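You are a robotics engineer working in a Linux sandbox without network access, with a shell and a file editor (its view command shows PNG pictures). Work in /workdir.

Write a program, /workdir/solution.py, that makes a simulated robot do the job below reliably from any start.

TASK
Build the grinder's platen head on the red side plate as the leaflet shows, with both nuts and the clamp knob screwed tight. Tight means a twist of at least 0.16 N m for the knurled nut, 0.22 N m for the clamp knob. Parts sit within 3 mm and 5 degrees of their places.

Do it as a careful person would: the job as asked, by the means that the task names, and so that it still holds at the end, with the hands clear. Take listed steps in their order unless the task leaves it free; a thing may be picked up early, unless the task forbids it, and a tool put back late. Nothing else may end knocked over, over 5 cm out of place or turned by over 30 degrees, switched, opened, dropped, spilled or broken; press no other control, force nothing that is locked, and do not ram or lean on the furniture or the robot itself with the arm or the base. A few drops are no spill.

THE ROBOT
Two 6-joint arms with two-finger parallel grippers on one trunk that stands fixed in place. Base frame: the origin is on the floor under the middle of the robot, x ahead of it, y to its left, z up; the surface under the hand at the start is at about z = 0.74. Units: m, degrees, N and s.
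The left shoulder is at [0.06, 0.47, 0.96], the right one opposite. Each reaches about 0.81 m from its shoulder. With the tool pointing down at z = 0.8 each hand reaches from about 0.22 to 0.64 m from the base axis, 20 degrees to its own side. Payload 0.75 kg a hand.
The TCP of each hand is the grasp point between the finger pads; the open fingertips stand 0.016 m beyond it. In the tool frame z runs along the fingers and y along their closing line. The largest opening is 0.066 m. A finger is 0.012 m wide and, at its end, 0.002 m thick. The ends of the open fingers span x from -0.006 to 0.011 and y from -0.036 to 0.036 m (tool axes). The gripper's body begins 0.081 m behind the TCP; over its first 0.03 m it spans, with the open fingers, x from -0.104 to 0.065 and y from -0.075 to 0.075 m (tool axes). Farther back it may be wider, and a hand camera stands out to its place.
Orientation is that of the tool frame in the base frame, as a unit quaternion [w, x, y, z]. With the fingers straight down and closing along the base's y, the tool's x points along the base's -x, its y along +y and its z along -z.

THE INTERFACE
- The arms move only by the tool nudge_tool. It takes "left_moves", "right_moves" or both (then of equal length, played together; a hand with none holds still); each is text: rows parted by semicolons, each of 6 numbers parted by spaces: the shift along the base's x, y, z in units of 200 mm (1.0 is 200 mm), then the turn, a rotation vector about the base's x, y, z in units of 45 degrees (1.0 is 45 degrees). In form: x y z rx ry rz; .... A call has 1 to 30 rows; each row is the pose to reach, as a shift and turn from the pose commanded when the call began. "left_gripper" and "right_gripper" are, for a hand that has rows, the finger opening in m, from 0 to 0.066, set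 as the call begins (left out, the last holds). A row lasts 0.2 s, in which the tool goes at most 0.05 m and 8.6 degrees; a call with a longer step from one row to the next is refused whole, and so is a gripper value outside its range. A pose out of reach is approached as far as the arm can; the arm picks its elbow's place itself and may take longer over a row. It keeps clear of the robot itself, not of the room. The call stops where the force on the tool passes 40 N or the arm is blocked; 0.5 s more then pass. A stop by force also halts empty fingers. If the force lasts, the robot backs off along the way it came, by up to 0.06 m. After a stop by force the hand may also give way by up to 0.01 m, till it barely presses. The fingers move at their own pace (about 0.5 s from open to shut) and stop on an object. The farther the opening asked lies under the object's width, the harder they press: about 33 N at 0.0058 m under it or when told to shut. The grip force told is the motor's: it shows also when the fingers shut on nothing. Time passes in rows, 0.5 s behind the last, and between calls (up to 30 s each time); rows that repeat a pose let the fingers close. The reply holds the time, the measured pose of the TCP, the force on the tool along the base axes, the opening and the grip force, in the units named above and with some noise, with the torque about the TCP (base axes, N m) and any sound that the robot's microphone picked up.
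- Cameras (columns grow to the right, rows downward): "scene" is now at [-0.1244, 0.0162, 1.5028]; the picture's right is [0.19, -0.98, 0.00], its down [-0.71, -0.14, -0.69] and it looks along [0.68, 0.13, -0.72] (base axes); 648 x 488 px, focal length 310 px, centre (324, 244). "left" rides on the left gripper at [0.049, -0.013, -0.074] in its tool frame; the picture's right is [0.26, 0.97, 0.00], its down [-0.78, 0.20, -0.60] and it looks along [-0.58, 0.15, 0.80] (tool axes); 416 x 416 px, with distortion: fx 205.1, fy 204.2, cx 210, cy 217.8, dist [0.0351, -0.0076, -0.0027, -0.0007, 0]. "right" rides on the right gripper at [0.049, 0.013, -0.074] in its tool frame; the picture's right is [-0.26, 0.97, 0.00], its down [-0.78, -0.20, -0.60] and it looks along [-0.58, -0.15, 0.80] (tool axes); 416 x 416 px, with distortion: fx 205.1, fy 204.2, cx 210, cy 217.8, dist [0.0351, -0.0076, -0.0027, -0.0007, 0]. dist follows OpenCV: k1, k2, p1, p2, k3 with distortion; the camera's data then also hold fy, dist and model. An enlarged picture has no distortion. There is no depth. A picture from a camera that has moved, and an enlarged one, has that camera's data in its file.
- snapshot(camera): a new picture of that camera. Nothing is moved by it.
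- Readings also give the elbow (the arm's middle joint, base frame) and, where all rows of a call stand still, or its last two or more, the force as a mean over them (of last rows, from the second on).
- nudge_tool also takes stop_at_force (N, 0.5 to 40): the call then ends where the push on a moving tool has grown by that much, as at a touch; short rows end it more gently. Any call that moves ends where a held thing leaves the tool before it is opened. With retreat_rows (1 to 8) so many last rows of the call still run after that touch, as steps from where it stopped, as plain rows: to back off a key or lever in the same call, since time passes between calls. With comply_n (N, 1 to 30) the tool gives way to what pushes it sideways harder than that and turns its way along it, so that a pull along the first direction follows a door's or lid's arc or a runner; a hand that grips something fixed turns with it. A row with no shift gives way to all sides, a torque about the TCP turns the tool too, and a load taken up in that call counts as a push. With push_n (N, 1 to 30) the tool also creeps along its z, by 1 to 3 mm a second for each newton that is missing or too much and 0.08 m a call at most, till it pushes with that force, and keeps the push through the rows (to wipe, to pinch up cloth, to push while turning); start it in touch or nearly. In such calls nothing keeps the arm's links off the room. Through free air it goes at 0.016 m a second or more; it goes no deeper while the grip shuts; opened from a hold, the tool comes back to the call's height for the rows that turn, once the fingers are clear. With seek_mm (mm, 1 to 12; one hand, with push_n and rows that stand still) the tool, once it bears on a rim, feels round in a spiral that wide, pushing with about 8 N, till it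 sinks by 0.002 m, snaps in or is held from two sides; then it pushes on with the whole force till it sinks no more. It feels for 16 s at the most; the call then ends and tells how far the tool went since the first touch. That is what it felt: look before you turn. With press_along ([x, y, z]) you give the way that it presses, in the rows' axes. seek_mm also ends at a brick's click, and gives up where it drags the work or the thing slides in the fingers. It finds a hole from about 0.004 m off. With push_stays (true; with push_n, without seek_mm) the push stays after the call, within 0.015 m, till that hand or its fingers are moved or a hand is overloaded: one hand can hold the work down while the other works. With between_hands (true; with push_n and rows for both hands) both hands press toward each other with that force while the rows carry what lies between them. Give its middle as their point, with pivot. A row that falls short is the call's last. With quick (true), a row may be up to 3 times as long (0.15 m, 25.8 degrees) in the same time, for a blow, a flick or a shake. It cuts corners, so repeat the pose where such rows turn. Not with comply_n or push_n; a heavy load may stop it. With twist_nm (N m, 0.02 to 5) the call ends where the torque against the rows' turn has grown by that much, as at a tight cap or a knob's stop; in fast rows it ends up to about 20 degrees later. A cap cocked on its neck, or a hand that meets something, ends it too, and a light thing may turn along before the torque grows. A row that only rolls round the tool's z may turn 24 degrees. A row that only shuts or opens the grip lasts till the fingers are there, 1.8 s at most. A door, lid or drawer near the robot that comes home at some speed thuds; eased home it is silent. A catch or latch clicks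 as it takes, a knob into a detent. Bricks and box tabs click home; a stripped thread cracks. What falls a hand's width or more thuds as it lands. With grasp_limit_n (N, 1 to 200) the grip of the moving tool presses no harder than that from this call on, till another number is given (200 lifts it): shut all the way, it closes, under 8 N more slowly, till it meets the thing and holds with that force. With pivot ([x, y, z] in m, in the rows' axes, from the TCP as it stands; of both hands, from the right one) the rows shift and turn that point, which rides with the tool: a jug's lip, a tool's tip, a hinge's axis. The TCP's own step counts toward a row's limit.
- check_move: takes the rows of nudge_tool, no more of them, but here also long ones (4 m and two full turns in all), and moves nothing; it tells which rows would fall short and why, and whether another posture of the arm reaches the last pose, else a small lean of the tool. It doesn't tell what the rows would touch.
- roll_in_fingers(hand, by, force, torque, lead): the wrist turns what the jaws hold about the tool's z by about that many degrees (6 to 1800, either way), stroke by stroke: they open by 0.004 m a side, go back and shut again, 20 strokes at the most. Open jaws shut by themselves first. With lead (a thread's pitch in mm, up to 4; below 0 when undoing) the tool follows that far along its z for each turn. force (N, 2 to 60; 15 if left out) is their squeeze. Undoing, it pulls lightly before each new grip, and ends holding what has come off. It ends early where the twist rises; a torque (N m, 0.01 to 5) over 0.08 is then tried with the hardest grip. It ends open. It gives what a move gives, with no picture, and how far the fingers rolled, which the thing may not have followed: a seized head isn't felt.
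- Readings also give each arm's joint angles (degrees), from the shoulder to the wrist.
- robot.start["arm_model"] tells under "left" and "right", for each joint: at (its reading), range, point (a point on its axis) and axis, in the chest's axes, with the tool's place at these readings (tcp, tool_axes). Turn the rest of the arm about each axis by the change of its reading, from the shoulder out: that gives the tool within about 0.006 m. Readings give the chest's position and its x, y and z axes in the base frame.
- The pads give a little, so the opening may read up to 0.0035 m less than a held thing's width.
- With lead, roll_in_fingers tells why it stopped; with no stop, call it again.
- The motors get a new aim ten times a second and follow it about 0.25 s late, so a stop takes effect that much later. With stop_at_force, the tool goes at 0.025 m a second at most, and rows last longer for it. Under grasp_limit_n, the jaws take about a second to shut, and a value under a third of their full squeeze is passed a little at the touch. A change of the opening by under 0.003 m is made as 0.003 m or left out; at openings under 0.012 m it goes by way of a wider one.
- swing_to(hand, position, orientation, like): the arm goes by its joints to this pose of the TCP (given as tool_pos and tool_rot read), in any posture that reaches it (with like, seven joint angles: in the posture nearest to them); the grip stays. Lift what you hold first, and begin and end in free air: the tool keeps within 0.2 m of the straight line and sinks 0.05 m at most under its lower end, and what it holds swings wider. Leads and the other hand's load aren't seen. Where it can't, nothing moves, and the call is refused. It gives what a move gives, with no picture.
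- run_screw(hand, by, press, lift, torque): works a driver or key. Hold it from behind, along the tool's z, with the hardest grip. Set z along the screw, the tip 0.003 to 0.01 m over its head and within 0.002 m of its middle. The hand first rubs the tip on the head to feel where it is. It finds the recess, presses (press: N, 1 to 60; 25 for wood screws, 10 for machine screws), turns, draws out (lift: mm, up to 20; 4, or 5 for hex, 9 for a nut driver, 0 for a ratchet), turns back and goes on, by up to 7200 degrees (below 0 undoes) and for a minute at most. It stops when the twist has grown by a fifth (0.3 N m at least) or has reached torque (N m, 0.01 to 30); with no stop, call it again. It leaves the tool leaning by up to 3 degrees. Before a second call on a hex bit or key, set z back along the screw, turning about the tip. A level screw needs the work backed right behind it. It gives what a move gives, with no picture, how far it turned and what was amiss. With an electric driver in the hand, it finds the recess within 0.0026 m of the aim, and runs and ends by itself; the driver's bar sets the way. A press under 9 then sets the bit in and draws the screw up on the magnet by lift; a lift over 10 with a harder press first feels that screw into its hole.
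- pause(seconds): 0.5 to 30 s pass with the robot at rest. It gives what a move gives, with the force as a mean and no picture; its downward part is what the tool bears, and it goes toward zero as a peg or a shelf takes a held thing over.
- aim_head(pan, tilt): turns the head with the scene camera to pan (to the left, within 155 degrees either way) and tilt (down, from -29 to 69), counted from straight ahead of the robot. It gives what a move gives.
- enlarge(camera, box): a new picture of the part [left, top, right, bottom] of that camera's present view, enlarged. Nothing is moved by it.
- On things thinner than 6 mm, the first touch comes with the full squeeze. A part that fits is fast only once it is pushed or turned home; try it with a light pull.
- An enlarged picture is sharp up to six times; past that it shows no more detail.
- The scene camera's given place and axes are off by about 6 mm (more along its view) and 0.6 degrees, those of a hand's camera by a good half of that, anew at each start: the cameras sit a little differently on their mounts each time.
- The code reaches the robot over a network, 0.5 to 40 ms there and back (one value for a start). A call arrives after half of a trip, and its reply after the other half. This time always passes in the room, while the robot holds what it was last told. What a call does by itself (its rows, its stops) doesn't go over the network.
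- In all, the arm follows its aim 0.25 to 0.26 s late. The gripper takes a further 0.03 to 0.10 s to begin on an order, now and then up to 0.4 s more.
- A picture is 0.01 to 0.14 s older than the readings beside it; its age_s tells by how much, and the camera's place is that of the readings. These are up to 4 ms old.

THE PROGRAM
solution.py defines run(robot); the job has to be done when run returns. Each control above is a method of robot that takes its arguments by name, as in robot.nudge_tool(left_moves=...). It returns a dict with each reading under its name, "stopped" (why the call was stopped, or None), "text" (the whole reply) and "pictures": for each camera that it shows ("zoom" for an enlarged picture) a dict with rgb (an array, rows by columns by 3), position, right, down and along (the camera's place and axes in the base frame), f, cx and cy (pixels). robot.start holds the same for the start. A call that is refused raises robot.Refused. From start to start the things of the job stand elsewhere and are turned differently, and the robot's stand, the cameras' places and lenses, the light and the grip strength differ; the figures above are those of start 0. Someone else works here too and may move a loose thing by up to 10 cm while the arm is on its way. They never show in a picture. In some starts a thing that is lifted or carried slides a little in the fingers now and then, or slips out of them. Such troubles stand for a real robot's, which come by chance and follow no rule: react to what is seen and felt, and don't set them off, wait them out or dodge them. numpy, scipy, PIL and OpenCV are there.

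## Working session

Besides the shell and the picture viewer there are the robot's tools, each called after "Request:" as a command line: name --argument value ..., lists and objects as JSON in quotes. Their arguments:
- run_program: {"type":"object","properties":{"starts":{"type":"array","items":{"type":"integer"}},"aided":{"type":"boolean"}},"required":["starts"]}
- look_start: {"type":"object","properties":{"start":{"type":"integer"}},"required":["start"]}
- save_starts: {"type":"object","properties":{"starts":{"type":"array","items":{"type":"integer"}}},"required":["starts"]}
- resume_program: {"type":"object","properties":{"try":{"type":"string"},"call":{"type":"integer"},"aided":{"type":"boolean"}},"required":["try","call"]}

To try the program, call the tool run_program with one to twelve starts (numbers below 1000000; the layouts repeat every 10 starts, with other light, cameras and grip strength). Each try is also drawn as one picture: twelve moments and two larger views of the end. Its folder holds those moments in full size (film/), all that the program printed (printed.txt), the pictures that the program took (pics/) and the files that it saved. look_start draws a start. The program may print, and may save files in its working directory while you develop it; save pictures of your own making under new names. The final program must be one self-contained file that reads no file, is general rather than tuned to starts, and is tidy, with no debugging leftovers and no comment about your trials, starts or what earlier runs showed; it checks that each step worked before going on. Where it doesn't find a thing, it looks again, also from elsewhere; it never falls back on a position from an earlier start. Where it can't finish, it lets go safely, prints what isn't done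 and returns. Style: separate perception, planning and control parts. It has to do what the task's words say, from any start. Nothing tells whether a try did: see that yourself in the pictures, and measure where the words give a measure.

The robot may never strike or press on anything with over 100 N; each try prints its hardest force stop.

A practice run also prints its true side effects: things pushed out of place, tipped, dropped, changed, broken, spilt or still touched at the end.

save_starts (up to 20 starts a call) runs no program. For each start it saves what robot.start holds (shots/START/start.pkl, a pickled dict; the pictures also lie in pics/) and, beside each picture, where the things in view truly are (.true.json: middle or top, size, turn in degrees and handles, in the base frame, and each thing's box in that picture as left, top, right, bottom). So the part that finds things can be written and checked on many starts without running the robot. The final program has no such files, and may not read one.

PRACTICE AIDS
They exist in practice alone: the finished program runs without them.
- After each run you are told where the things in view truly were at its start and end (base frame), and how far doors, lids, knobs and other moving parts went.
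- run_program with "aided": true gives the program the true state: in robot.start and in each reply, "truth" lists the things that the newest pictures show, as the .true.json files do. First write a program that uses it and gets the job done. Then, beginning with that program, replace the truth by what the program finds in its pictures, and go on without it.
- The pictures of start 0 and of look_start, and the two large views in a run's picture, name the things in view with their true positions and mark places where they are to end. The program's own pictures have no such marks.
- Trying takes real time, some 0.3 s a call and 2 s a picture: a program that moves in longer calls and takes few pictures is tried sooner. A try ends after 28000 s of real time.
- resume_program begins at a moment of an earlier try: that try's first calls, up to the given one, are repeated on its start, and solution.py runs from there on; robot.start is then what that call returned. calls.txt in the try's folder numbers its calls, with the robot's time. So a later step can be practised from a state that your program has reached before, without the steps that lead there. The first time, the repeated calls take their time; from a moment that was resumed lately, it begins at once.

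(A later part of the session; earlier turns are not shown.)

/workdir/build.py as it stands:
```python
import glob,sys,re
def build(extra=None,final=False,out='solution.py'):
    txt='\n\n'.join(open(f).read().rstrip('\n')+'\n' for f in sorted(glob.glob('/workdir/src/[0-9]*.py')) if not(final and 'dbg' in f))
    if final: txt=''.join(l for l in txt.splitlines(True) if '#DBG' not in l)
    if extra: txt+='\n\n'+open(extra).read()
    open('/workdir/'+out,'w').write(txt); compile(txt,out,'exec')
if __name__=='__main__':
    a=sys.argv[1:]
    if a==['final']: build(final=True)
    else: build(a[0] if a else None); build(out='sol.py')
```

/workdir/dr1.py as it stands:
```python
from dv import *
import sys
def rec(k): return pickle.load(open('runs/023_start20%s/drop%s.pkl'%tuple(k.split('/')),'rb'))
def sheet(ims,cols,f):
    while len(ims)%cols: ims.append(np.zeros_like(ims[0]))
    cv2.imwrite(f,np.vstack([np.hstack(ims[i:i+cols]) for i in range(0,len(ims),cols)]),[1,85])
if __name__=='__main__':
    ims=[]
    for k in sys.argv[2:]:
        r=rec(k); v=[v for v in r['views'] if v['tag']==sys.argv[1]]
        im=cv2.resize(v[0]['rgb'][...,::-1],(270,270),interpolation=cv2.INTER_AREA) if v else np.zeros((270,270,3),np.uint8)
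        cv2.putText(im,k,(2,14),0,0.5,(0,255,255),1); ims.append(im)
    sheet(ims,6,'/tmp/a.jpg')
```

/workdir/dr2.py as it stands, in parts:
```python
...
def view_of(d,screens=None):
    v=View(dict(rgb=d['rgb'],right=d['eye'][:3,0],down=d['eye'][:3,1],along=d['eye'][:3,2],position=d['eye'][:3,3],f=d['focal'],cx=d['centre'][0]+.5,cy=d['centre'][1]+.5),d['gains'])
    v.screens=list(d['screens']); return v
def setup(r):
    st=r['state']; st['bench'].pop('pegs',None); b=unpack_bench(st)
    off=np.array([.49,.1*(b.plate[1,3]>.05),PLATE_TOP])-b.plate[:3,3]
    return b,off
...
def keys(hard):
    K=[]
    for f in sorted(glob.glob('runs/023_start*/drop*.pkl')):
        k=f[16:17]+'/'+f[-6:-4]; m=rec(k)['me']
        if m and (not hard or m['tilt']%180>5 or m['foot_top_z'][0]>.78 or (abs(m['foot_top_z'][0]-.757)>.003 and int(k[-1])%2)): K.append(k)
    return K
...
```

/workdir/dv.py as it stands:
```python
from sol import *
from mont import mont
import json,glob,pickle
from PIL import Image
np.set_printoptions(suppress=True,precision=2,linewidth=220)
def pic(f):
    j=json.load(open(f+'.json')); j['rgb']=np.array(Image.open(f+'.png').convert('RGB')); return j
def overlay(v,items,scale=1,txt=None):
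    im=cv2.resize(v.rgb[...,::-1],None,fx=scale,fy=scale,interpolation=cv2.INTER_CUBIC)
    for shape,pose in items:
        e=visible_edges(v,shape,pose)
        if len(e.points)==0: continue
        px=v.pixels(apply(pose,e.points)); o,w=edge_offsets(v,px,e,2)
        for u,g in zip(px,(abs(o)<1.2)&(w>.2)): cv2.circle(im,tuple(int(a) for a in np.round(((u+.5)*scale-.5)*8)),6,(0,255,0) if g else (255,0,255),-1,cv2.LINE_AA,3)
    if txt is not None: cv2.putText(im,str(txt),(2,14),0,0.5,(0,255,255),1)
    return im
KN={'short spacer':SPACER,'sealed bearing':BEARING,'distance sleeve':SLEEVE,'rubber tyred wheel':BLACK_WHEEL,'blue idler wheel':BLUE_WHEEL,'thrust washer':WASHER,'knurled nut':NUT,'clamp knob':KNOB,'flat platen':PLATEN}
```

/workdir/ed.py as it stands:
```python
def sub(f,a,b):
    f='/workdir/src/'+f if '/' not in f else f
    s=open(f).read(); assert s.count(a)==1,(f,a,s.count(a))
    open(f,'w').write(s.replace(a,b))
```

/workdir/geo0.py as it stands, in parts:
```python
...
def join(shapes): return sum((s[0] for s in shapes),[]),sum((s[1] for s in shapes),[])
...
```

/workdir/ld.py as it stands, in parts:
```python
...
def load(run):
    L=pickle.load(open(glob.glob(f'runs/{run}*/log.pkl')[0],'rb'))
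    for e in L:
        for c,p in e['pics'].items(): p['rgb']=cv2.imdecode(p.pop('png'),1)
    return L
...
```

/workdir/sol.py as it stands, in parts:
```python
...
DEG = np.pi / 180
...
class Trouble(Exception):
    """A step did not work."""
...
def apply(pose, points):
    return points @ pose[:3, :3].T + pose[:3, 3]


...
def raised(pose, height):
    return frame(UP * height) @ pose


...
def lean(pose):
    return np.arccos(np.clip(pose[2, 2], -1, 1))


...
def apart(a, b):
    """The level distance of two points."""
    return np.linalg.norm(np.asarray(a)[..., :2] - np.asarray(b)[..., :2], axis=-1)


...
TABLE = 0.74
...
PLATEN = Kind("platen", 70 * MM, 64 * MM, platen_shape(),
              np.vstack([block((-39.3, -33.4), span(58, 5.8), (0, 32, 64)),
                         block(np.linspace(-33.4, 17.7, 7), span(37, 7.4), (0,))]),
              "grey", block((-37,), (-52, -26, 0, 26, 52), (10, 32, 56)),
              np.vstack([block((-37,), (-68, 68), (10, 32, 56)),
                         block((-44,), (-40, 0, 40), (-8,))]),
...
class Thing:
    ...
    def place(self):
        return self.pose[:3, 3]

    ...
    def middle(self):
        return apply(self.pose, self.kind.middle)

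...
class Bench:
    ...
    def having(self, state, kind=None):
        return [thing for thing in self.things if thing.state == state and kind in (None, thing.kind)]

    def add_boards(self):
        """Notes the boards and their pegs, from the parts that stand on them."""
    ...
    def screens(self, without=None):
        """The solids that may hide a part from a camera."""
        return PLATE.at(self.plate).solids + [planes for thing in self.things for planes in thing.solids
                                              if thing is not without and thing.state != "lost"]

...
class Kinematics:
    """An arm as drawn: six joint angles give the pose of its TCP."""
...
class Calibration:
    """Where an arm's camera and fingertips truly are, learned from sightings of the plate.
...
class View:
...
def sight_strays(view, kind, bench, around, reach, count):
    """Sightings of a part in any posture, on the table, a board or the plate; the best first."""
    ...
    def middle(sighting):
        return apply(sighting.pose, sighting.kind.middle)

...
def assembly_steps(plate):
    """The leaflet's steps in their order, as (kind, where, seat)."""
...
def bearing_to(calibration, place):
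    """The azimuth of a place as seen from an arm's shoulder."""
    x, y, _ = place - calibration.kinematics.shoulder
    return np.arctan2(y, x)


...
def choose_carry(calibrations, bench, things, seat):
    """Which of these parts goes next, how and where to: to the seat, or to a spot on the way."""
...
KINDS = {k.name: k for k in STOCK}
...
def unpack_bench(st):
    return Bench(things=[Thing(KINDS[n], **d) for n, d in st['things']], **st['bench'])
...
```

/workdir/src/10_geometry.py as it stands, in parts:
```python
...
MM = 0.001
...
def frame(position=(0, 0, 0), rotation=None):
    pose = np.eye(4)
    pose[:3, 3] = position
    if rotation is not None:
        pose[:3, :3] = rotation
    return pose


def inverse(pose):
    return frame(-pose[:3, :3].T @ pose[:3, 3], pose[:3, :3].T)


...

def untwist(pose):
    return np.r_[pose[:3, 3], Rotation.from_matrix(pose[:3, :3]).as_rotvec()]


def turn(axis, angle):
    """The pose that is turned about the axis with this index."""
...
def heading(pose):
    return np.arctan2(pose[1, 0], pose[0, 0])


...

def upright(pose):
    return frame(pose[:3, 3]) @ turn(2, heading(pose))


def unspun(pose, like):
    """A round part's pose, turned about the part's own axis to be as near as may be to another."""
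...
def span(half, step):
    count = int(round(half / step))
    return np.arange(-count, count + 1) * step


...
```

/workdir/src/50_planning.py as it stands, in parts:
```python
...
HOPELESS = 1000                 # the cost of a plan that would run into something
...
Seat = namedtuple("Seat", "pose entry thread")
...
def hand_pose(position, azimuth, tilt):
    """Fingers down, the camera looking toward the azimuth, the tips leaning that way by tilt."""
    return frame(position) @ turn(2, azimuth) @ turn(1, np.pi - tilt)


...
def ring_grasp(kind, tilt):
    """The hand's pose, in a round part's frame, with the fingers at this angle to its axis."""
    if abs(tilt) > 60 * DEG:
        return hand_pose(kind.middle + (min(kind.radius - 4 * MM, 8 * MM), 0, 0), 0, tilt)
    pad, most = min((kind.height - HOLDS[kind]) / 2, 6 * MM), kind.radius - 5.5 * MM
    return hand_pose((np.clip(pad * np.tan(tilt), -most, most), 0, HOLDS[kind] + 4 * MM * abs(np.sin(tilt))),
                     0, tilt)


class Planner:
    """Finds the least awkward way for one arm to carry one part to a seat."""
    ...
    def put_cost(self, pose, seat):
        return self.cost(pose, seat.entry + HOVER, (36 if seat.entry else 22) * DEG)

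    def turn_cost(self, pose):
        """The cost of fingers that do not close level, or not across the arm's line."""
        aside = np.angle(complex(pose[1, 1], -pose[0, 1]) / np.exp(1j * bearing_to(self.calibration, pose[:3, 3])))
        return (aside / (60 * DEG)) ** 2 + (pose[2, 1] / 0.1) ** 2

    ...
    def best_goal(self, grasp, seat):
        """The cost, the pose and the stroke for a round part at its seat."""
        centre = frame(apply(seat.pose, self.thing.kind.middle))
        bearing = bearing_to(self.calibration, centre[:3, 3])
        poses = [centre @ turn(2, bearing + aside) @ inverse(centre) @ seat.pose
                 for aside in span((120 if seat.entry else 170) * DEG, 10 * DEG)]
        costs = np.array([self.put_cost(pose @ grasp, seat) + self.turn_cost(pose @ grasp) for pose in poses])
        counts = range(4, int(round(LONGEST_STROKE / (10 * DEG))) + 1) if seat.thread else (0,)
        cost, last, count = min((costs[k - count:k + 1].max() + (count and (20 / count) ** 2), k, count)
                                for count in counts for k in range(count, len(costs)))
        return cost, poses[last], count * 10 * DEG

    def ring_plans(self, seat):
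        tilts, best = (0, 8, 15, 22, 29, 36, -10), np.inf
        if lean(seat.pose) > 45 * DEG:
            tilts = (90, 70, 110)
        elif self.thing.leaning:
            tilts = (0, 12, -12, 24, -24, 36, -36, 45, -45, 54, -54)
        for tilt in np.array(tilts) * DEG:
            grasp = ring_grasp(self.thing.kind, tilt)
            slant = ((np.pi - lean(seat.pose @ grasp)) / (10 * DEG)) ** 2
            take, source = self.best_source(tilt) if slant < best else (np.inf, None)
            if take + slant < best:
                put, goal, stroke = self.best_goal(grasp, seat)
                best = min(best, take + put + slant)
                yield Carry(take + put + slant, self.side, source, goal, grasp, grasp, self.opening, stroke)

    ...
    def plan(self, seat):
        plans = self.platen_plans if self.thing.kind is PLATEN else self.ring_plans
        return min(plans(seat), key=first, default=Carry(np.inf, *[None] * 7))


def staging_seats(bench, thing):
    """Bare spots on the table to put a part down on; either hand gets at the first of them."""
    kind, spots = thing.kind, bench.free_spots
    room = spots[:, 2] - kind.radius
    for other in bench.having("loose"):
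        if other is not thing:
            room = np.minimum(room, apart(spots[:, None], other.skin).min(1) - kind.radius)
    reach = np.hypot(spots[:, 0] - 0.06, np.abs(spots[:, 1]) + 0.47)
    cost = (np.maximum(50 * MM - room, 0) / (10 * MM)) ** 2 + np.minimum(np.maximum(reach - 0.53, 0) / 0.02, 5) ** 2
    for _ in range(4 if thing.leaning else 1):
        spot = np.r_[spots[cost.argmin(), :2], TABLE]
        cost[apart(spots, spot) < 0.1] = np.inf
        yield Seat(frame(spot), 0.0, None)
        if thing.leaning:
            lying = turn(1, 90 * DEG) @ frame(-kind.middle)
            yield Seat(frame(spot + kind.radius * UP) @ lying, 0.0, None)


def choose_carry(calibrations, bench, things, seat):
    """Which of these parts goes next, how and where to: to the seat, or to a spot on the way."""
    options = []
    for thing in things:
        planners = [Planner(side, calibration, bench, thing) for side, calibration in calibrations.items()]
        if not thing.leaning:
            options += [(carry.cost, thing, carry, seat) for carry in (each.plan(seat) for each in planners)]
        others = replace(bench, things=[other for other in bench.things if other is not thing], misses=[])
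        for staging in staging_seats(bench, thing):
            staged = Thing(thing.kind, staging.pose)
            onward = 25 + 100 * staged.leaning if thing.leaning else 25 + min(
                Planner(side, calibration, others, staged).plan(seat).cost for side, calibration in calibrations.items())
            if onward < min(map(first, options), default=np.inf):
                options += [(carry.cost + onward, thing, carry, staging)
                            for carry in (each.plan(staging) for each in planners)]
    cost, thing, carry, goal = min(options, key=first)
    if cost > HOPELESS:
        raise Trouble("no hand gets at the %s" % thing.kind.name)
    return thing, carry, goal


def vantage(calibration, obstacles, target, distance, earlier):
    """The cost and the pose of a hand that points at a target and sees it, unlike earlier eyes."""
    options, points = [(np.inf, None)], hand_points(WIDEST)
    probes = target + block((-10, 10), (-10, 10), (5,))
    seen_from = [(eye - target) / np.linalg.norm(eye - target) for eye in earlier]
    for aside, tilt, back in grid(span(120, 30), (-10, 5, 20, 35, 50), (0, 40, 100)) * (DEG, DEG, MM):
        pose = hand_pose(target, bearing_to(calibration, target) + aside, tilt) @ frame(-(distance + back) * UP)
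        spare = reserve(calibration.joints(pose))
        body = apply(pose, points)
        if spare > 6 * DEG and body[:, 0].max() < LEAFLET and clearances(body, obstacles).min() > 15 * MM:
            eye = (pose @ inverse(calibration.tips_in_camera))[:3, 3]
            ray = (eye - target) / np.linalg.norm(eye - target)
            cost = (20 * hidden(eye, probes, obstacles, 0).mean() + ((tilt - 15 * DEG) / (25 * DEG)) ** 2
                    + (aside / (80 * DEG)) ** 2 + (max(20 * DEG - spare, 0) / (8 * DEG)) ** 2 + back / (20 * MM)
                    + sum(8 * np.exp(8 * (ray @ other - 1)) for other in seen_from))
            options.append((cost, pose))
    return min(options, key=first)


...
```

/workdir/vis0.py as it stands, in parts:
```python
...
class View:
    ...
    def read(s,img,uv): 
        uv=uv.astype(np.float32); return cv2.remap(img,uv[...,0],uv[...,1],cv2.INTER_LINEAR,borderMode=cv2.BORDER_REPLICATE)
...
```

```bash
cd /workdir && cat > pl1.py <<'E'
# offline: the whole sequence through the planner
from dr1 import *
import time,multiprocessing as mp
def cals(st):
    C={}
    for s,d in st['arms'].items():
        c=Calibration(Kinematics(s),d['cal']['mount']); c.errors=d['cal']['errors']; C[s]=c
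    return C
def fresh(L):
    f=sorted(glob.glob('runs/023_start20%d/drop*.pkl'%L))[0]; st=pickle.load(open(f,'rb'))['state']; st['bench'].pop('pegs',None)
    b=unpack_bench(st)
    for t in b.things:
        t.state='loose'
        if t.kind is not PLATEN and t.place[2]>.77: print('odd',L,t.kind.name,t.place)
    return b,cals(st)
def seq(L):
    b,C=fresh(L); b.boards=[]; b.add_boards(); out=[]
    for kind,where,seat in assembly_steps(b.plate):
        for _ in range(3):
            t0=time.time()
            try: thing,carry,goal=choose_carry(C,b,b.having('loose',kind),seat)
            except Trouble as e: out.append('%s FAIL'%kind.name); thing=b.having('loose',kind)[0]; thing.pose=seat.pose; thing.state='fitted'; break
            out.append('%s:%s%s c%d t%d%s %.0fs'%(kind.name[:7],carry.side[0],'' if goal is seat else '>st',carry.cost,180-lean(carry.grasp)/DEG,' k%d'%(carry.stroke/DEG) if carry.stroke else '',time.time()-t0))
            thing.pose=carry.goal
            if goal is seat: thing.state='fitted'; break
    return '%d: '%L+' | '.join(out)
if __name__=='__main__':
    for s in mp.Pool(2).imap(seq,[int(a) for a in sys.argv[1:]] or range(10)): print(s,flush=True)
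E
export OMP_NUM_THREADS=1; time python3 pl1.py 0 3
```

```text
odd 3 bearing [0.47 0.4  0.78]
odd 0 sleeve [ 0.44 -0.16  0.78]
0: spacer:l c2 t15 2s | spacer:l>st c1 t9 1s | spacer:r c3 t15 1s | bearing:l c2 t15 4s | bearing:l>st c0 t0 4s | bearing:r c3 t15 3s | sleeve:r>st c1 t9 3s | sleeve:l c3 t15 2s | sleeve:r c2 t15 1s | black w:r>st c0 t0 1s | black w:l c2 t15 1s | blue wh:r c4 t15 1s | bearing:l c8 t15 2s | bearing:l>st c0 t0 1s | bearing:r c8 t15 1s | washer:l c2 t15 2s | washer:l>st c5 t9 1s | washer:r c6 t15 1s | nut:l c10 t22 k100 2s | nut:r c8 t15 k100 1s | platen:r c15 t20 0s | clamp k:l c26 t36 k59 1s
3: spacer:l c0 t0 1s | spacer:l c8 t29 1s | bearing:l c0 t0 3s | bearing:l c8 t29 3s | sleeve:r>st c0 t0 2s | sleeve:l c0 t0 2s | sleeve:r c10 t29 1s | black w:r>st c0 t0 1s | black w:l c0 t0 1s | blue wh:r c11 t29 1s | bearing:l c5 t0 2s | bearing:l c14 t29 1s | washer:l c3 t8 2s | washer:l c9 t29 1s | nut:l c22 t36 k150 3s | nut:r c23 t36 k80 1s | platen:r>st c5 t20 0s | platen:l c0 t9 0s | clamp k:l c9 t22 k100 1s
real	0m40.439s
user	1m8.175s
sys	0m0.107s
```

```bash
cd /workdir && grep -h CARRY runs/021_start9/log.txt | cut -c1-200; grep -h CARRY runs/021_start1/log.txt | cut -c1-200; export OMP_NUM_THREADS=1; time python3 pl1.py 1 2 4 5 6 7 8 9
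```

```text
43 CARRY spacer left cost 10.59 tilt 0.00 0.00 from [472.8 273.4 757.0] -35.47 to [479.7 189.8 796.0] -33.73 stroke 0.00
71 CARRY spacer left cost 19.39 tilt 22.00 22.00 from [534.6 275.9 757.0] -22.24 to [479.8   9.8 796.0] -47.63 stroke 0.00
99 CARRY bearing left cost 0.00 tilt 0.00 0.00 from [467.4 397.1 757.0] -10.14 to [479.7 189.8 808.0] -33.73 stroke 0.00
124 CARRY bearing left cost 7.40 tilt 22.00 22.00 from [531.9 337.7 757.0] -15.66 to [479.8   9.8 808.0] -47.63 stroke 0.00
152 CARRY sleeve left cost 19.95 tilt 36.00 36.00 from [ 480.0 -102.7  757.0] -53.75 to [479.7 189.8 818.0] -33.73 stroke 0.00
179 CARRY sleeve right cost 10.70 tilt 29.00 29.00 from [ 448.6 -156.2  757.0] 38.92 to [479.8   9.8 818.0] 48.82 stroke 0.00
218 CARRY black wheel right cost 0.00 tilt 0.00 0.00 from [ 479.0 -298.0  740.1] 22.32 to [290.0   0.0 740.0] 63.92 stroke 0.00
234 CARRY black wheel left cost 0.00 tilt 0.00 0.00 from [290.0   0.0 740.0] -63.92 to [479.7 189.8 812.0] -33.73 stroke 0.00
263 CARRY blue wheel right cost 11.42 tilt 29.00 29.00 from [ 645.4 -266.1  740.0] -0.80 to [479.8   9.8 812.0] 48.82 stroke 0.00
291 CARRY bearing left cost 37.27 tilt 0.00 0.00 from [470.1 335.2 757.0] -18.20 to [479.7 189.8 854.0] -43.73 stroke 0.00
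314 CARRY bearing left cost 43.96 tilt 22.00 22.00 from [529.2 399.6 757.0] -8.53 to [479.8   9.8 854.0] -37.63 stroke 0.00
350 CARRY washer left cost 24.77 tilt 0.00 0.00 from [593.7 340.4 757.0] -63.65 to [479.7 189.8 864.0] -33.73 stroke 0.00
371 CARRY washer left cost 30.42 tilt 22.00 22.00 from [591.1 402.2 757.0] 2.72 to [479.8   9.8 864.0] -47.63 stroke 0.00
392 CARRY nut left cost 13.92 tilt 29.00 29.00 from [426.5 -71.5 757.0] -25.91 to [479.7 189.8 869.5] 36.27 stroke 140.00
567 CARRY nut left cost 21.56 tilt 36.00 36.00 from [ 395.0 -124.6  757.0] -60.60 to [479.8   9.8 869.5] -7.63 stroke 80.00
794 CARRY platen right cost 7.12 tilt 30.00 30.73 from [642.6 -97.8 739.9] -23.18 to [310.0   0.0 740.0] 0.00 stroke 0.00
841 CARRY platen right cost 7.45 tilt 30.00 30.73 from [643.1 -97.0 739.9] -21.69 to [310.0   0.0 740.0] 0.00 stroke 0.00
868 CARRY platen right cost 7.11 tilt 40.00 40.00 from [583.6 -67.0 739.8] -41.18 to [310.0   0.0 740.0] 0.00 stroke 0.00
886 CARRY platen left cost 0.44 tilt 10.00 10.00 from [310.0   0.0 740.0] 0.00 to [493.8  99.8 796.0] 0.04 stroke 0.00
912 CARRY clamp knob left cost 10.41 tilt 15.00 15.00 from [595.7 278.9 757.1] -59.63 to [493.8  99.8 804.0] 9.52 stroke 100.00
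933 CARRY clamp knob left cost 10.41 tilt 15.00 15.00 from [595.4 279.4 757.0] -59.60 to [493.8  99.8 804.0] 9.52 stroke 100.00
43 CARRY spacer left cost 13.70 tilt 15.00 15.00 from [378.9 102.0 757.0] -49.08 to [499.2  87.5 796.0] -51.05 stroke 0.00
74 CARRY spacer right cost 30.54 tilt 36.00 36.00 from [435.8 126.6 757.0] 57.79 to [498.8 -92.5 796.0] 40.71 stroke 0.00
113 CARRY bearing left cost 2.25 tilt 15.00 15.00 from [329.8 215.8 757.0] -43.29 to [499.2  87.5 808.0] -41.05 stroke 0.00
145 CARRY bearing right cost 13.07 tilt 36.00 36.00 from [354.3 158.8 757.0] 64.92 to [498.8 -92.5 808.0] 40.71 stroke 0.00
181 CARRY sleeve right cost 0.00 tilt 0.00 0.00 from [ 505.3 -218.2  757.1] 29.49 to [290.0   0.0 740.0] 63.92 stroke 0.00
197 CARRY sleeve left cost 2.25 tilt 15.00 15.00 from [290.0   0.0 740.0] -63.92 to [499.2  87.5 818.0] -41.05 stroke 0.00
227 CARRY sleeve right cost 2.91 tilt 15.00 15.00 from [ 526.9 -160.0  757.0] 43.59 to [498.8 -92.5 818.0] 40.71 stroke 0.00
256 CARRY black wheel right cost 0.00 tilt 0.00 0.00 from [ 505.7 -315.0  740.2] 19.17 to [310.0   0.0 740.0] 61.99 stroke 0.00
271 CARRY black wheel left cost 2.25 tilt 15.00 15.00 from [310.0   0.0 740.0] -61.99 to [499.2  87.5 812.0] -41.05 stroke 0.00
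305 CARRY blue wheel right cost 5.21 tilt 15.00 15.00 from [ 614.5 -336.2  739.9] 53.57 to [498.8 -92.5 812.0] 40.71 stroke 0.00
339 CARRY bearing left cost 39.76 tilt 15.00 15.00 from [411.2 183.4 757.0] -39.21 to [499.2  87.5 854.0] -41.05 stroke 0.00
362 CARRY bearing left cost 0.00 tilt 0.00 0.00 from [386.6 240.3 757.0] -35.11 to [300.0   0.0 740.0] -62.95 stroke 0.00
383 CARRY bearing right cost 39.86 tilt 15.00 15.00 from [300.0   0.0 740.0] 62.95 to [498.8 -92.5 854.0] 40.71 stroke 0.00
413 CARRY washer left cost 24.01 tilt 15.00 15.00 from [468.0 207.9 757.0] -32.71 to [499.2  87.5 864.0] -51.05 stroke 0.00
439 CARRY washer left cost 0.00 tilt 0.00 0.00 from [443.5 264.8 757.0] -28.16 to [300.0   0.0 740.0] -62.95 stroke 0.00
457 CARRY washer right cost 24.09 tilt 15.00 15.00 from [300.0   0.0 740.0] 62.95 to [498.8 -92.5 864.0] 30.71 stroke 0.00
482 CARRY nut right cost 0.03 tilt 0.00 0.00 from [ 447.3 -197.0  757.0] 25.18 to [300.0   0.0 740.0] 62.95 stroke 0.00
498 CARRY nut left cost 9.37 tilt 15.00 15.00 from [300.0   0.0 740.0] -62.95 to [499.2  87.5 869.5] 8.95 stroke 100.00
699 CARRY nut right cost 11.37 tilt 22.00 22.00 from [ 468.8 -138.8  757.0] 39.02 to [498.8 -92.5 869.5] 90.71 stroke 100.00
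905 CARRY platen right cost 29.04 tilt 20.00 24.25 from [ 671.9 -168.7  739.9] 5.45 to [513.0  -2.5 796.0] -0.14 stroke 0.00
930 CARRY clamp knob left cost 23.44 tilt 36.00 36.00 from [492.6 151.0 757.0] -36.40 to [513.0  -2.5 804.0] -6.21 stroke 80.00
1: spacer:l c2 t15 2s | spacer:r c18 t36 1s | bearing:l c2 t15 4s | bearing:r c13 t36 3s | sleeve:r>st c1 t9 3s | sleeve:l c3 t15 3s | sleeve:r c2 t15 1s | black w:r>st c0 t0 1s | black w:l c2 t15 2s | blue wh:r c4 t15 1s | bearing:l c8 t15 3s | bearing:l>st c0 t0 2s | bearing:r c8 t15 2s | washer:l c2 t15 3s | washer:l c33 t36 2s | nut:r>st c0 t0 3s | nut:l c9 t15 k100 3s | nut:r c10 t22 k100 1s | platen:r c30 t20 0s | clamp k:l c23 t36 k80 1s
2: spacer:l c2 t15 2s | spacer:l>st c2 t8 1s | spacer:r c3 t15 1s | bearing:l c2 t15 4s | bearing:l>st c0 t0 4s | bearing:r c3 t15 4s | sleeve:l c13 t36 3s | sleeve:r c2 t15 1s | black w:r>st c0 t0 1s | black w:l c2 t15 2s | blue wh:r c4 t15 1s | bearing:l c8 t15 3s | bearing:l>st c1 t0 2s | bearing:r c8 t15 2s | washer:l c4 t15 3s | washer:l c36 t36 2s | nut:l c17 t36 k119 3s | nut:r c9 t15 k100 1s | platen:r c18 t20 0s | clamp k:l c23 t36 k80 1s
4: spacer:l c0 t0 1s | spacer:l c8 t29 1s | bearing:l c0 t0 3s | bearing:l c8 t22 4s | sleeve:l c16 t36 2s | sleeve:r c10 t29 1s | black w:r>st c3 t8 1s | black w:l c0 t0 1s | blue wh:r c11 t29 1s | bearing:l c5 t0 3s | bearing:l c14 t22 2s | washer:l c0 t0 2s | washer:l c7 t22 1s | nut:l c8 t22 k140 3s | nut:l c19 t29 k80 2s | platen:r>st c20 t20 0s | platen:l c0 t9 0s | clamp k:l c9 t15 k100 1s
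5: spacer:l c2 t15 2s | spacer:l>st c2 t8 1s | spacer:r c2 t15 2s | bearing:l c2 t15 5s | bearing:l>st c0 t0 5s | bearing:r c2 t15 4s | sleeve:r>st c1 t0 3s | sleeve:l c2 t15 3s | sleeve:r c4 t15 1s | black w:r>st c0 t0 1s | black w:l c2 t15 1s | blue wh:r c4 t15 1s | bearing:l c8 t15 2s | bearing:l>st c0 t0 1s | bearing:r c8 t15 1s | washer:l c3 t15 2s | washer:l>st c5 t8 2s | washer:r c4 t15 2s | nut:r>st c0 t0 3s | nut:l c9 t15 k100 3s | nut:r c9 t15 k100 2s | platen:r c33 t20 0s | clamp k:l c25 t36 k80 1s
6: spacer:l c0 t0 1s | spacer:l c8 t29 1s | bearing:l c0 t0 3s | bearing:l c8 t29 4s | sleeve:l c13 t36 3s | sleeve:r c10 t29 1s | black w:r>st c0 t0 1s | black w:l c0 t0 1s | blue wh:r c11 t29 1s | bearing:l c5 t0 3s | bearing:l c14 t29 2s | washer:l c3 t8 2s | washer:l c9 t29 1s | nut:l c7 t15 k140 3s | nut:l c20 t36 k80 1s | platen:r>st c10 t20 0s | platen:l c0 t9 0s | clamp k:l c9 t22 k100 1s
7: spacer:l c0 t0 2s | spacer:l c8 t22 1s | bearing:l c0 t0 3s | bearing:l c8 t22 4s | sleeve:r>st c1 t8 2s | sleeve:l c1 t8 2s | sleeve:r c12 t29 1s | black w:r>st c0 t0 1s | black w:l c0 t0 1s | blue wh:r c12 t29 1s | bearing:l c5 t0 3s | bearing:l c14 t29 1s | washer:l c0 t0 2s | washer:l c7 t22 1s | nut:l c9 t22 k140 3s | nut:r c24 t36 k80 2s | platen:r>st c20 t20 0s | platen:l c0 t9 0s | clamp k:l c8 t15 k100 2s
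8: spacer:l c0 t8 1s | spacer:l c8 t29 1s | bearing:l c0 t0 2s | bearing:l c8 t29 4s | sleeve:l c10 t29 2s | sleeve:r c11 t29 1s | black w:r>st c0 t0 1s | black w:l c0 t0 1s | blue wh:r c11 t29 1s | bearing:l c5 t0 3s | bearing:l c15 t29 2s | washer:l c2 t8 2s | washer:l c8 t29 1s | nut:l c8 t22 k140 3s | nut:l c21 t36 k80 2s | platen:r>st c13 t20 0s | platen:l c0 t9 0s | clamp k:l c10 t22 k100 1s
odd 1 spacer [0.37 0.12 0.78]
odd 5 bearing [0.47 0.28 0.78]
odd 7 bearing [0.44 0.36 0.78]
odd 9 bearing [0.47 0.41 0.78]
odd 2 clamp knob [0.6  0.18 0.78]
odd 4 spacer [0.43 0.33 0.78]
odd 6 nut [ 0.38 -0.11  0.78]
odd 8 washer [0.57 0.4  0.78]
9: spacer:l c0 t0 2s | spacer:l c7 t22 1s | bearing:l c0 t0 3s | bearing:l c7 t22 4s | sleeve:l c19 t36 2s | sleeve:r c11 t29 1s | black w:r>st c0 t0 1s | black w:l c0 t0 1s | blue wh:r c11 t29 1s | bearing:l c5 t0 2s | bearing:l c13 t22 1s | washer:l c3 t8 2s | washer:l c7 t22 1s | nut:l c12 t29 k140 3s | nut:l c19 t36 k80 1s | platen:r>st c21 t20 0s | platen:l c0 t9 0s | clamp k:l c10 t15 k100 1s
real	2m33.170s
user	4m44.538s
sys	0m0.156s
```

```bash
cd /workdir && cat > pl2.py <<'E'
# offline: recorded drops through perception and the planner
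from dr2 import *
from pl1 import cals
def chain(k):
    r=rec(k); kind=KINDS[r['kind']]; m=r['me']; b,off=setup(r); C=cals(r['state'])
    D=[d for d in r['views'] if d['tag']=='close']
    if not D or not m: return k+' no view'
    c=m['centre']-off; v=view_of(D[0])
    me=[t for t in b.things if t.state=='lost' and t.kind is kind][-1]
    b.things=[t for t in b.things if t.state=='loose' or t is me]
    v.screens=v.screens[:4]+b.screens()
    cache='/tmp/s_%s.pkl'%k.replace('/','_')
    try: pose,score=pickle.load(open(cache,'rb'))
    except Exception:
        S=sight_strays(v,kind,b,np.r_[c[:2],TABLE],.045,2)
        if not S: return k+' unseen'
        pose,score=S[0].pose,S[0].score; pickle.dump((pose,score),open(cache,'wb'))
    me.pose,me.state=pose,'loose'
    seat=[s for kk,w,s in assembly_steps(b.plate) if kk is kind][0]
    out='%s %s true tilt %d z %d; seen %.2f lean %d at %s:'%(k,kind.name,m['tilt'],m['foot_top_z'][0]*1000,score,lean(pose)/DEG,(me.middle[:2]*1000).astype(int))
    for _ in range(4):
        t0=time.time()
        try: thing,carry,goal=choose_carry(C,b,[me],seat)
        except Trouble as e: return out+' FAIL'
        out+=' | %s%s c%d take %d put %d %.0fs'%(carry.side[0],'' if goal is seat else '>lie' if lean(goal.pose)>1 else '>st',carry.cost,180-lean(carry.source@carry.approach)/DEG,180-lean(carry.goal@carry.grasp)/DEG,time.time()-t0)
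        me.pose=carry.goal
        if goal is seat: break
    return out
if __name__=='__main__':
    K=sys.argv[1:] or [k for k in keys(True) if min(rec(k)['me']['tilt'],180-rec(k)['me']['tilt'])>5 or rec(k)['me']['foot_top_z'][0]>.78]
    print(len(K))
    for s in mp.Pool(2).imap(chain,K): print(s,flush=True)
E
export OMP_NUM_THREADS=1; time python3 pl2.py
```

```text
35
0/01 sleeve true tilt 90 z 736; seen 0.74 lean 89 at [540 -94]: | r>lie c40 take 28 put 19 1s | r>st c29 take 36 put 54 1s | l c2 take 15 put 15 1s
0/06 sleeve true tilt 90 z 745; seen 0.78 lean 89 at [ 426 -118]: | r>st c129 take 36 put 54 1s | l c2 take 15 put 15 1s
0/08 black wheel true tilt 90 z 730; seen 0.76 lean 90 at [ 363 -337]: | r>st c14 take 54 put 35 0s | l c5 take 22 put 22 1s
0/12 nut true tilt 0 z 796; seen 0.91 lean 0 at [463  39]: | l c10 take 21 put 22 1s
0/13 bearing true tilt 23 z 738; seen 0.72 lean 23 at [508 185]: | l>st c9 take 0 put 24 1s | l c3 take 15 put 15 1s
0/14 nut true tilt 137 z 747; seen 0.78 lean 42 at [ 387 -158]: | r>st c2 take 42 put 0 0s | l c10 take 22 put 22 1s
1/08 clamp knob true tilt 82 z 729; seen 0.59 lean 81 at [ 414 -105]: | r>st c18 take 45 put 35 0s | l c23 take 36 put 36 1s
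1/09 washer true tilt 151 z 737; seen 0.88 lean 28 at [407 311]: | l>st c2 take 28 put 0 1s | l c5 take 15 put 15 1s
1/10 nut true tilt 90 z 744; seen 0.60 lean 66 at [ 426 -199]: | r>st c3 take 54 put 11 0s | l c9 take 15 put 15 1s
1/13 platen true tilt 80 z 740; seen 0.68 lean 0 at [ 607 -136]: | r c23 take 21 put 20 0s
2/01 bearing true tilt 39 z 746; seen 0.76 lean 40 at [485 316]: | l>st c6 take 16 put 24 0s | l c3 take 15 put 15 1s
2/02 spacer true tilt 90 z 747; seen 0.84 lean 88 at [457 190]: | l>st c21 take 52 put 35 0s | l c3 take 15 put 15 1s
3/02 sleeve true tilt 90 z 738; seen 0.80 lean 90 at [ 498 -202]: | r>lie c1 take 4 put 0 1s | r>st c50 take 37 put 54 1s | l c0 take 0 put 0 1s
3/07 no view
3/12 bearing true tilt 17 z 747; seen 0.81 lean 16 at [486 449]: | l>st c0 take 16 put 0 0s | l c0 take 0 put 0 0s
3/13 platen true tilt 133 z 702; seen 0.59 lean 0 at [ 747 -159]: FAIL
3/15 black wheel true tilt 90 z 730; seen 0.74 lean 89 at [ 407 -252]: | r>st c13 take 54 put 35 0s | l c2 take 15 put 15 1s
4/03 bearing true tilt 38 z 746; seen 0.82 lean 37 at [473 379]: | l>st c2 take 37 put 0 0s | l c0 take 0 put 0 1s
4/06 sleeve true tilt 90 z 746; seen 0.78 lean 90 at [457 -99]: | r>lie c81 take 5 put 0 1s | l>st c22 take 45 put 44 1s | l c1 take 0 put 0 1s
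4/08 clamp knob true tilt 82 z 726; seen 0.53 lean 83 at [647 193]: | l>lie c18 take 23 put 0 0s | r>st c15 take 54 put 35 0s | l c9 take 15 put 15 1s
4/10 nut true tilt 151 z 737; seen 0.88 lean 27 at [396 -13]: | l>st c0 take 27 put 0 1s | l c3 take 0 put 0 1s
4/13 no view
5/07 nut true tilt 149 z 736; seen 0.55 lean 92 at [ 530 -122]: FAIL
5/13 platen true tilt 90 z 740; seen 0.34 lean 0 at [304 -43]: | l c13 take 20 put 20 0s
6/03 sleeve true tilt 0 z 796; seen 0.84 lean 0 at [481 -14]: | l c7 take 21 put 22 1s
6/10 clamp knob true tilt 74 z 725; seen 0.52 lean 81 at [574 210]: | l>lie c8 take 13 put 0 0s | l>lie c0 take 0 put 0 1s | l>lie c0 take 0 put 0 1s | l>lie c0 take 0 put 0 1s
7/03 nut true tilt 0 z 796; seen 0.84 lean 0 at [478 -17]: | l c12 take 21 put 22 1s
7/08 bearing true tilt 160 z 738; seen 0.84 lean 20 at [474 257]: | l>st c17 take 17 put 35 1s | l c1 take 0 put 0 1s
7/10 spacer true tilt 90 z 746; seen 0.84 lean 89 at [377 278]: | l>st c32 take 53 put 35 0s | l c0 take 0 put 0 1s
8/03 bearing true tilt 0 z 796; seen 0.87 lean 0 at [546 159]: | l c1 take 7 put 8 1s
8/04 clamp knob true tilt 82 z 727; seen 0.86 lean 81 at [592 180]: | l>lie c19 take 29 put 20 0s | l>lie c0 take 0 put 0 1s | r>st c14 take 54 put 35 0s | l c9 take 22 put 22 1s
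8/05 bearing true tilt 36 z 746; seen 0.85 lean 36 at [461 382]: | l>st c0 take 36 put 0 0s | l c0 take 0 put 0 1s
8/11 sleeve true tilt 90 z 740; seen 0.76 lean 90 at [ 565 -113]: | r>st c26 take 45 put 44 0s | l c4 take 15 put 15 1s
8/15 spacer true tilt 90 z 745; seen 0.88 lean 90 at [480 244]: | l>st c112 take 35 put 54 1s | l c0 take 0 put 0 1s
9/03 sleeve true tilt 90 z 745; seen 0.77 lean 88 at [472 -62]: | r>lie c16 take 1 put 0 2s | r>st c38 take 45 put 44 1s | l c5 take 22 put 22 1s
real	1m13.858s
user	2m15.226s
sys	0m2.129s
```

```bash
cd /workdir && cat > /tmp/e1.py <<'E'
from ed import sub
sub('50_planning.py','''        return hand_pose(kind.middle + (min(kind.radius - 4 * MM, 8 * MM), 0, 0), 0, tilt)
''','''        return hand_pose(kind.middle + (np.sign(tilt) * min(kind.radius - 4 * MM, 8 * MM), 0, 0), 0, tilt)
''')
sub('50_planning.py','''        poses = [centre @ turn(2, bearing + aside) @ inverse(centre) @ seat.pose
                 for aside in span((120 if seat.entry else 170) * DEG, 10 * DEG)]
''','''        asides = span((120 if seat.entry else 170) * DEG, 10 * DEG)
        if lean(seat.pose) > 45 * DEG:      # with a top toward the shoulder, the arm can stand it up next
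            asides = (np.pi, 0)[:len(self.thing.kind.ends)]
        poses = [centre @ turn(2, bearing + aside) @ inverse(centre) @ seat.pose for aside in asides]
''')
sub('50_planning.py','tilts = (90, 70, 110)','tilts = (90, -90, 70, -70, 110, -110)')
sub('10_geometry.py','''def untwist(pose):
    return np.r_[pose[:3, 3], Rotation.from_matrix(pose[:3, :3]).as_rotvec()]


''','')
sub('10_geometry.py','''def upright(pose):
    return frame(pose[:3, 3]) @ turn(2, heading(pose))


''','')
E
PYTHONPATH=. python3 /tmp/e1.py && python3 build.py && export OMP_NUM_THREADS=1 && python3 pl2.py 0/01 3/02 4/06 4/08 6/10 8/04 9/03 0/06 8/15
```

```text
9
0/01 sleeve true tilt 90 z 736; seen 0.74 lean 89 at [540 -94]: | r>lie c40 take 28 put 19 1s | l>st c22 take 45 put 44 1s | l c3 take 15 put 15 1s
3/02 sleeve true tilt 90 z 738; seen 0.80 lean 90 at [ 498 -202]: | r>lie c1 take 4 put 0 1s | r>st c50 take 37 put 54 1s | l c0 take 0 put 0 1s
4/06 sleeve true tilt 90 z 746; seen 0.78 lean 90 at [457 -99]: | r>lie c83 take 5 put 0 1s | r>st c49 take 37 put 54 1s | l c0 take 0 put 0 1s
4/08 clamp knob true tilt 82 z 726; seen 0.53 lean 83 at [647 193]: FAIL
6/10 clamp knob true tilt 74 z 725; seen 0.52 lean 81 at [574 210]: FAIL
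8/04 clamp knob true tilt 82 z 727; seen 0.86 lean 81 at [592 180]: FAIL
9/03 sleeve true tilt 90 z 745; seen 0.77 lean 88 at [472 -62]: | r>lie c16 take 1 put 0 2s | r>st c38 take 45 put 44 1s | l c5 take 22 put 22 1s
0/06 sleeve true tilt 90 z 745; seen 0.78 lean 89 at [ 426 -118]: | r>st c129 take 36 put 54 1s | l c2 take 15 put 15 1s
8/15 spacer true tilt 90 z 745; seen 0.88 lean 90 at [480 244]: | l>st c112 take 35 put 54 1s | l c0 take 0 put 0 1s
```

```bash
cd /workdir && cat > /tmp/e1.py <<'E'
from ed import sub
sub('50_planning.py','''        asides = span((120 if seat.entry else 170) * DEG, 10 * DEG)
        if lean(seat.pose) > 45 * DEG:      # with a top toward the shoulder, the arm can stand it up next
            asides = (np.pi, 0)[:len(self.thing.kind.ends)]
        poses = [centre @ turn(2, bearing + aside) @ inverse(centre) @ seat.pose for aside in asides]
        costs = np.array([self.put_cost(pose @ grasp, seat) + self.turn_cost(pose @ grasp) for pose in poses])
''','''        asides = span((120 if seat.entry else 180) * DEG, 10 * DEG)
        poses = [centre @ turn(2, bearing + aside) @ inverse(centre) @ seat.pose for aside in asides]
        costs = np.array([self.put_cost(pose @ grasp, seat) + self.turn_cost(pose @ grasp) for pose in poses])
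        if lean(seat.pose) > 45 * DEG:      # with a top toward the shoulder, it can be stood up next
            costs += 30 * (1 - np.cos(len(self.thing.kind.ends) * (asides - np.pi)))
''')
E
PYTHONPATH=. python3 /tmp/e1.py && python3 build.py && export OMP_NUM_THREADS=1 && python3 pl2.py 0/01 3/02 4/06 4/08 6/10 8/04 9/03 1/08
```

```text
8
0/01 sleeve true tilt 90 z 736; seen 0.74 lean 89 at [540 -94]: | r>lie c40 take 28 put 19 1s | l>st c22 take 45 put 44 1s | l c3 take 15 put 15 1s
3/02 sleeve true tilt 90 z 738; seen 0.80 lean 90 at [ 498 -202]: | r>lie c1 take 4 put 0 1s | r>st c50 take 37 put 54 1s | l c0 take 0 put 0 1s
4/06 sleeve true tilt 90 z 746; seen 0.78 lean 90 at [457 -99]: | r>lie c83 take 5 put 0 1s | r>st c49 take 37 put 54 1s | l c0 take 0 put 0 1s
4/08 clamp knob true tilt 82 z 726; seen 0.53 lean 83 at [647 193]: | l>lie c27 take 23 put 0 0s | l>st c23 take 45 put 44 0s | l c9 take 15 put 15 1s
6/10 clamp knob true tilt 74 z 725; seen 0.52 lean 81 at [574 210]: | l>lie c17 take 13 put 0 0s | l>st c13 take 54 put 35 0s | l c9 take 15 put 15 1s
8/04 clamp knob true tilt 82 z 727; seen 0.86 lean 81 at [592 180]: | l>lie c28 take 29 put 20 0s | r>lie c17 take 22 put 20 1s | l>lie c17 take 22 put 20 1s | r>lie c17 take 22 put 20 1s
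9/03 sleeve true tilt 90 z 745; seen 0.77 lean 88 at [472 -62]: | r>lie c16 take 1 put 0 2s | r>st c38 take 45 put 44 1s | l c5 take 22 put 22 1s
1/08 clamp knob true tilt 82 z 729; seen 0.59 lean 81 at [ 414 -105]: | r>st c18 take 45 put 35 0s | l c23 take 36 put 36 1s
```

```bash
cd /workdir && python3 - <<'E'
s=open('src/50_planning.py').read()
a=s.index('def staging_seats'); b=s.index('def vantage')
new='''def staging_seats(bench, thing):
    """Bare spots on the table to stand a part on; either hand gets at the first of them."""
    kind, spots = thing.kind, bench.free_spots
    room = spots[:, 2] - kind.radius
    for other in bench.having("loose"):
        if other is not thing:
            room = np.minimum(room, apart(spots[:, None], other.skin).min(1) - kind.radius)
    reach = np.hypot(spots[:, 0] - 0.06, np.abs(spots[:, 1]) + 0.47)
    cost = (np.maximum(50 * MM - room, 0) / (10 * MM)) ** 2 + np.minimum(np.maximum(reach - 0.53, 0) / 0.02, 5) ** 2
    seats = []
    for _ in range(4):
        spot = np.r_[spots[cost.argmin(), :2], TABLE]
        cost[apart(spots, spot) < 0.1] = np.inf
        seats.append(Seat(frame(spot), 0.0, None))
    return seats


def lying(kind, seat):
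    """The seat of a round part that lies on its side on a spot."""
    return seat._replace(pose=raised(seat.pose, kind.radius) @ turn(1, 90 * DEG) @ frame(-kind.middle))


def carries(calibrations, bench, thing, seats):
    """The better arm's carry of a part to each of these seats."""
    planners = [Planner(side, calibration, bench, thing) for side, calibration in calibrations.items()]
    return [min((planner.plan(seat) for planner in planners), key=first) for seat in seats]


def choose_carry(calibrations, bench, things, seat):
    """Which of these parts goes next, how and where to.

    An upright part goes to the seat, or to a spot where the other hand can take it over.
    One that is not upright is stood up on a spot, or first laid there the right way round.
    """
    options = []
    for thing in things:
        spots = staging_seats(bench, thing)
        goals, stops, delay = [seat], spots[:1], 25
        if thing.leaning:
            goals, stops, delay = spots, [lying(thing.kind, spot) for spot in spots], 70
        options += [(carry.cost, thing, carry, goal)
                    for carry, goal in zip(carries(calibrations, bench, thing, goals), goals)]
        if min(map(first, options)) < delay:
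            continue
        rest = replace(bench, things=[other for other in bench.things if other is not thing], misses=[])
        for carry, stop in zip(carries(calibrations, bench, thing, stops), stops):
            if carry.cost + delay < min(map(first, options)):
                onward = min(carries(calibrations, rest, Thing(thing.kind, carry.goal), goals), key=first)
                options.append((carry.cost + delay + onward.cost, thing, carry, stop))
    cost, thing, carry, goal = min(options, key=first)
    if cost > HOPELESS:
        raise Trouble("no hand gets at the %s" % thing.kind.name)
    return thing, carry, goal


'''
open('src/50_planning.py','w').write(s[:a]+new+s[b:])
E
python3 build.py && export OMP_NUM_THREADS=1 && python3 pl2.py 0/01 3/02 4/06 4/08 6/10 8/04 9/03 1/08 0/06 8/15 && python3 pl1.py 1 7
```

```text
10
0/01 sleeve true tilt 90 z 736; seen 0.74 lean 89 at [540 -94]: | r>lie c40 take 28 put 19 6s | l>st c22 take 45 put 44 1s | l c3 take 15 put 15 0s
3/02 sleeve true tilt 90 z 738; seen 0.80 lean 90 at [ 498 -202]: | r>lie c9 take 4 put 0 4s | l>st c22 take 45 put 44 1s | l c1 take 0 put 0 0s
4/06 sleeve true tilt 90 z 746; seen 0.78 lean 90 at [457 -99]: | r>lie c89 take 5 put 0 3s | l>st c22 take 45 put 44 1s | l c1 take 0 put 0 0s
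4/08 clamp knob true tilt 82 z 726; seen 0.53 lean 83 at [647 193]: | l>lie c27 take 23 put 0 2s | l>st c13 take 54 put 35 1s | l c9 take 15 put 15 1s
6/10 clamp knob true tilt 74 z 725; seen 0.52 lean 81 at [574 210]: | l>lie c17 take 13 put 0 2s | l>st c13 take 54 put 35 0s | l c9 take 15 put 15 1s
8/04 clamp knob true tilt 82 z 727; seen 0.86 lean 81 at [592 180]: FAIL
9/03 sleeve true tilt 90 z 745; seen 0.77 lean 88 at [472 -62]: | r>lie c16 take 1 put 0 4s | r>st c38 take 45 put 44 1s | l c5 take 22 put 22 1s
1/08 clamp knob true tilt 82 z 729; seen 0.59 lean 81 at [ 414 -105]: | r>st c18 take 45 put 35 0s | l c23 take 36 put 36 1s
0/06 sleeve true tilt 90 z 745; seen 0.78 lean 89 at [ 426 -118]: | r>st c129 take 36 put 54 1s | l c2 take 15 put 15 1s
8/15 spacer true tilt 90 z 745; seen 0.88 lean 90 at [480 244]: | l>st c112 take 35 put 54 3s | l c0 take 0 put 0 0s
odd 7 bearing [0.44 0.36 0.78]
1: spacer:l c2 t15 1s | spacer:r c18 t36 1s | bearing:l c2 t15 2s | bearing:r c13 t36 2s | sleeve:r>st c1 t9 4s | sleeve:l c3 t15 2s | sleeve:r c2 t15 0s | black w:r>st c0 t0 1s | black w:l c2 t15 1s | blue wh:r c4 t15 0s | bearing:l c8 t15 1s | bearing:l>st c0 t0 1s | bearing:r c8 t15 1s | washer:l c2 t15 1s | washer:l c33 t36 2s | nut:r>st c0 t0 4s | nut:l c9 t15 k100 3s | nut:r c10 t22 k100 1s | platen:r c30 t20 0s | clamp k:l c23 t36 k80 1s
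7: spacer:l c0 t0 0s | spacer:l c8 t22 1s | bearing:l c0 t0 1s | bearing:l c8 t22 2s | sleeve:r>st c1 t8 2s | sleeve:l c1 t8 1s | sleeve:r c12 t29 0s | black w:r>st c0 t0 1s | black w:l c0 t0 1s | blue wh:r c12 t29 1s | bearing:l c5 t0 1s | bearing:l c14 t29 1s | washer:l c0 t0 0s | washer:l c7 t22 0s | nut:l c9 t22 k140 2s | nut:r c24 t36 k80 0s | platen:r>st c20 t20 0s | platen:l c0 t9 0s | clamp k:l c8 t15 k100 0s
```

```bash
cd /workdir && cat > /tmp/e1.py <<'E'
from ed import sub
sub('50_planning.py','''                options.append((carry.cost + delay + onward.cost, thing, carry, stop))
''','''                options.append((carry.cost + delay + min(onward.cost, HOPELESS / 2), thing, carry, stop))
''')
E
PYTHONPATH=. python3 /tmp/e1.py && python3 build.py && export OMP_NUM_THREADS=1 && python3 pl2.py 8/04 5/07 3/13
```

```text
3
8/04 clamp knob true tilt 82 z 727; seen 0.86 lean 81 at [592 180]: | l>lie c28 take 29 put 20 3s | r>lie c17 take 22 put 20 3s | l>lie c17 take 22 put 20 4s | r>lie c17 take 22 put 20 4s
5/07 nut true tilt 149 z 736; seen 0.55 lean 92 at [ 530 -122]: | r>st c978 take 54 put 35 1s | l c9 take 15 put 15 1s
3/13 platen true tilt 133 z 702; seen 0.59 lean 0 at [ 747 -159]: FAIL
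```

```bash
cd /workdir && cat > /tmp/t1.py <<'E'
from dr2 import *
from pl1 import cals
k='8/04'
r=rec(k); kind=KINDS[r['kind']]; b,off=setup(r); C=cals(r['state'])
me=[t for t in b.things if t.state=='lost' and t.kind is kind][-1]
b.things=[t for t in b.things if t.state=='loose' or t is me]
me.pose=pickle.load(open('/tmp/s_8_04.pkl','rb'))[0]; me.state='loose'
az=lambda p: np.arctan2(p[1,2],p[0,2])/DEG
for it in range(2):
    print('at',me.middle,az(me.pose))
    spots=staging_seats(b,me); stops=[lying(kind,s) for s in spots]
    rest=replace(b,things=[o for o in b.things if o is not me])
    for s in stops:
        for side in C:
            c=Planner(side,C[side],b,me).plan(s)
            if c.goal is None or not np.isfinite(c.cost): print(side,apply(s.pose,kind.middle),'inf'); continue
            print(side,apply(s.pose,kind.middle),'c%.0f'%c.cost,'top az %d'%az(c.goal),'bearing %d'%(bearing_to(C[side],c.goal[:3,3])/DEG),'onward',[int(min(x.cost,9999)) for x in carries(C,rest,Thing(kind,c.goal),spots)])
    t,c,g=choose_carry(C,b,[me],None); me.pose=c.goal
E
PYTHONPATH=. python3 /tmp/t1.py
```

```text
Traceback (most recent call last):
  File "/tmp/t1.py", line 1, in <module>
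    from dr2 import *
  File "/workdir/dr2.py", line 1, in <module>
    from dr1 import *
  File "/workdir/dr1.py", line 1, in <module>
    from dv import *
  File "/workdir/dv.py", line 1, in <module>
    from sol import *
  File "/workdir/sol.py", line 14, in <module>
    import cv2
ModuleNotFoundError: No module named 'cv2'
```

```bash
cd /workdir && echo $PYTHONPATH; cp /tmp/t1.py t1.py && python3 t1.py
```

```text
at [0.59 0.18 0.76] -80.1550221861892
left [0.3  0.   0.76] c35 top az 167 bearing -57 onward [1772, 1773, 1772, 1771]
right [0.3  0.   0.76] inf
left [0.4  0.03 0.76] c47 top az 47 bearing -59 onward [1594, 1594, 1596, 1592]
right [0.4  0.03 0.76] inf
left [ 0.28 -0.1   0.76] c67 top az -128 bearing -62 onward [2012, 2013, 2010, 2013]
right [ 0.28 -0.1   0.76] inf
left [0.28 0.1  0.76] c28 top az 140 bearing -56 onward [9999, 9999, 9999, 9999]
right [0.28 0.1  0.76] inf
at [0.28 0.1  0.76] 140.7354877019201
left [0.3  0.   0.76] c27 top az 167 bearing -57 onward [1772, 1773, 1772, 1771]
right [0.3  0.   0.76] c21 top az -157 bearing 58 onward [1293, 1294, 1291, 1294]
left [0.4  0.03 0.76] c39 top az 47 bearing -59 onward [1594, 1594, 1596, 1592]
right [0.4  0.03 0.76] c50 top az -14 bearing 62 onward [9999, 9999, 9999, 9999]
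left [ 0.28 -0.1   0.76] c58 top az -128 bearing -62 onward [2012, 2013, 2010, 2013]
right [ 0.28 -0.1   0.76] c17 top az -140 bearing 56 onward [3642, 3643, 3640, 3643]
left [0.28 0.1  0.76] c20 top az 140 bearing -56 onward [9999, 9999, 9999, 9999]
right [0.28 0.1  0.76] c54 top az 138 bearing 62 onward [9999, 9999, 9999, 9999]
```

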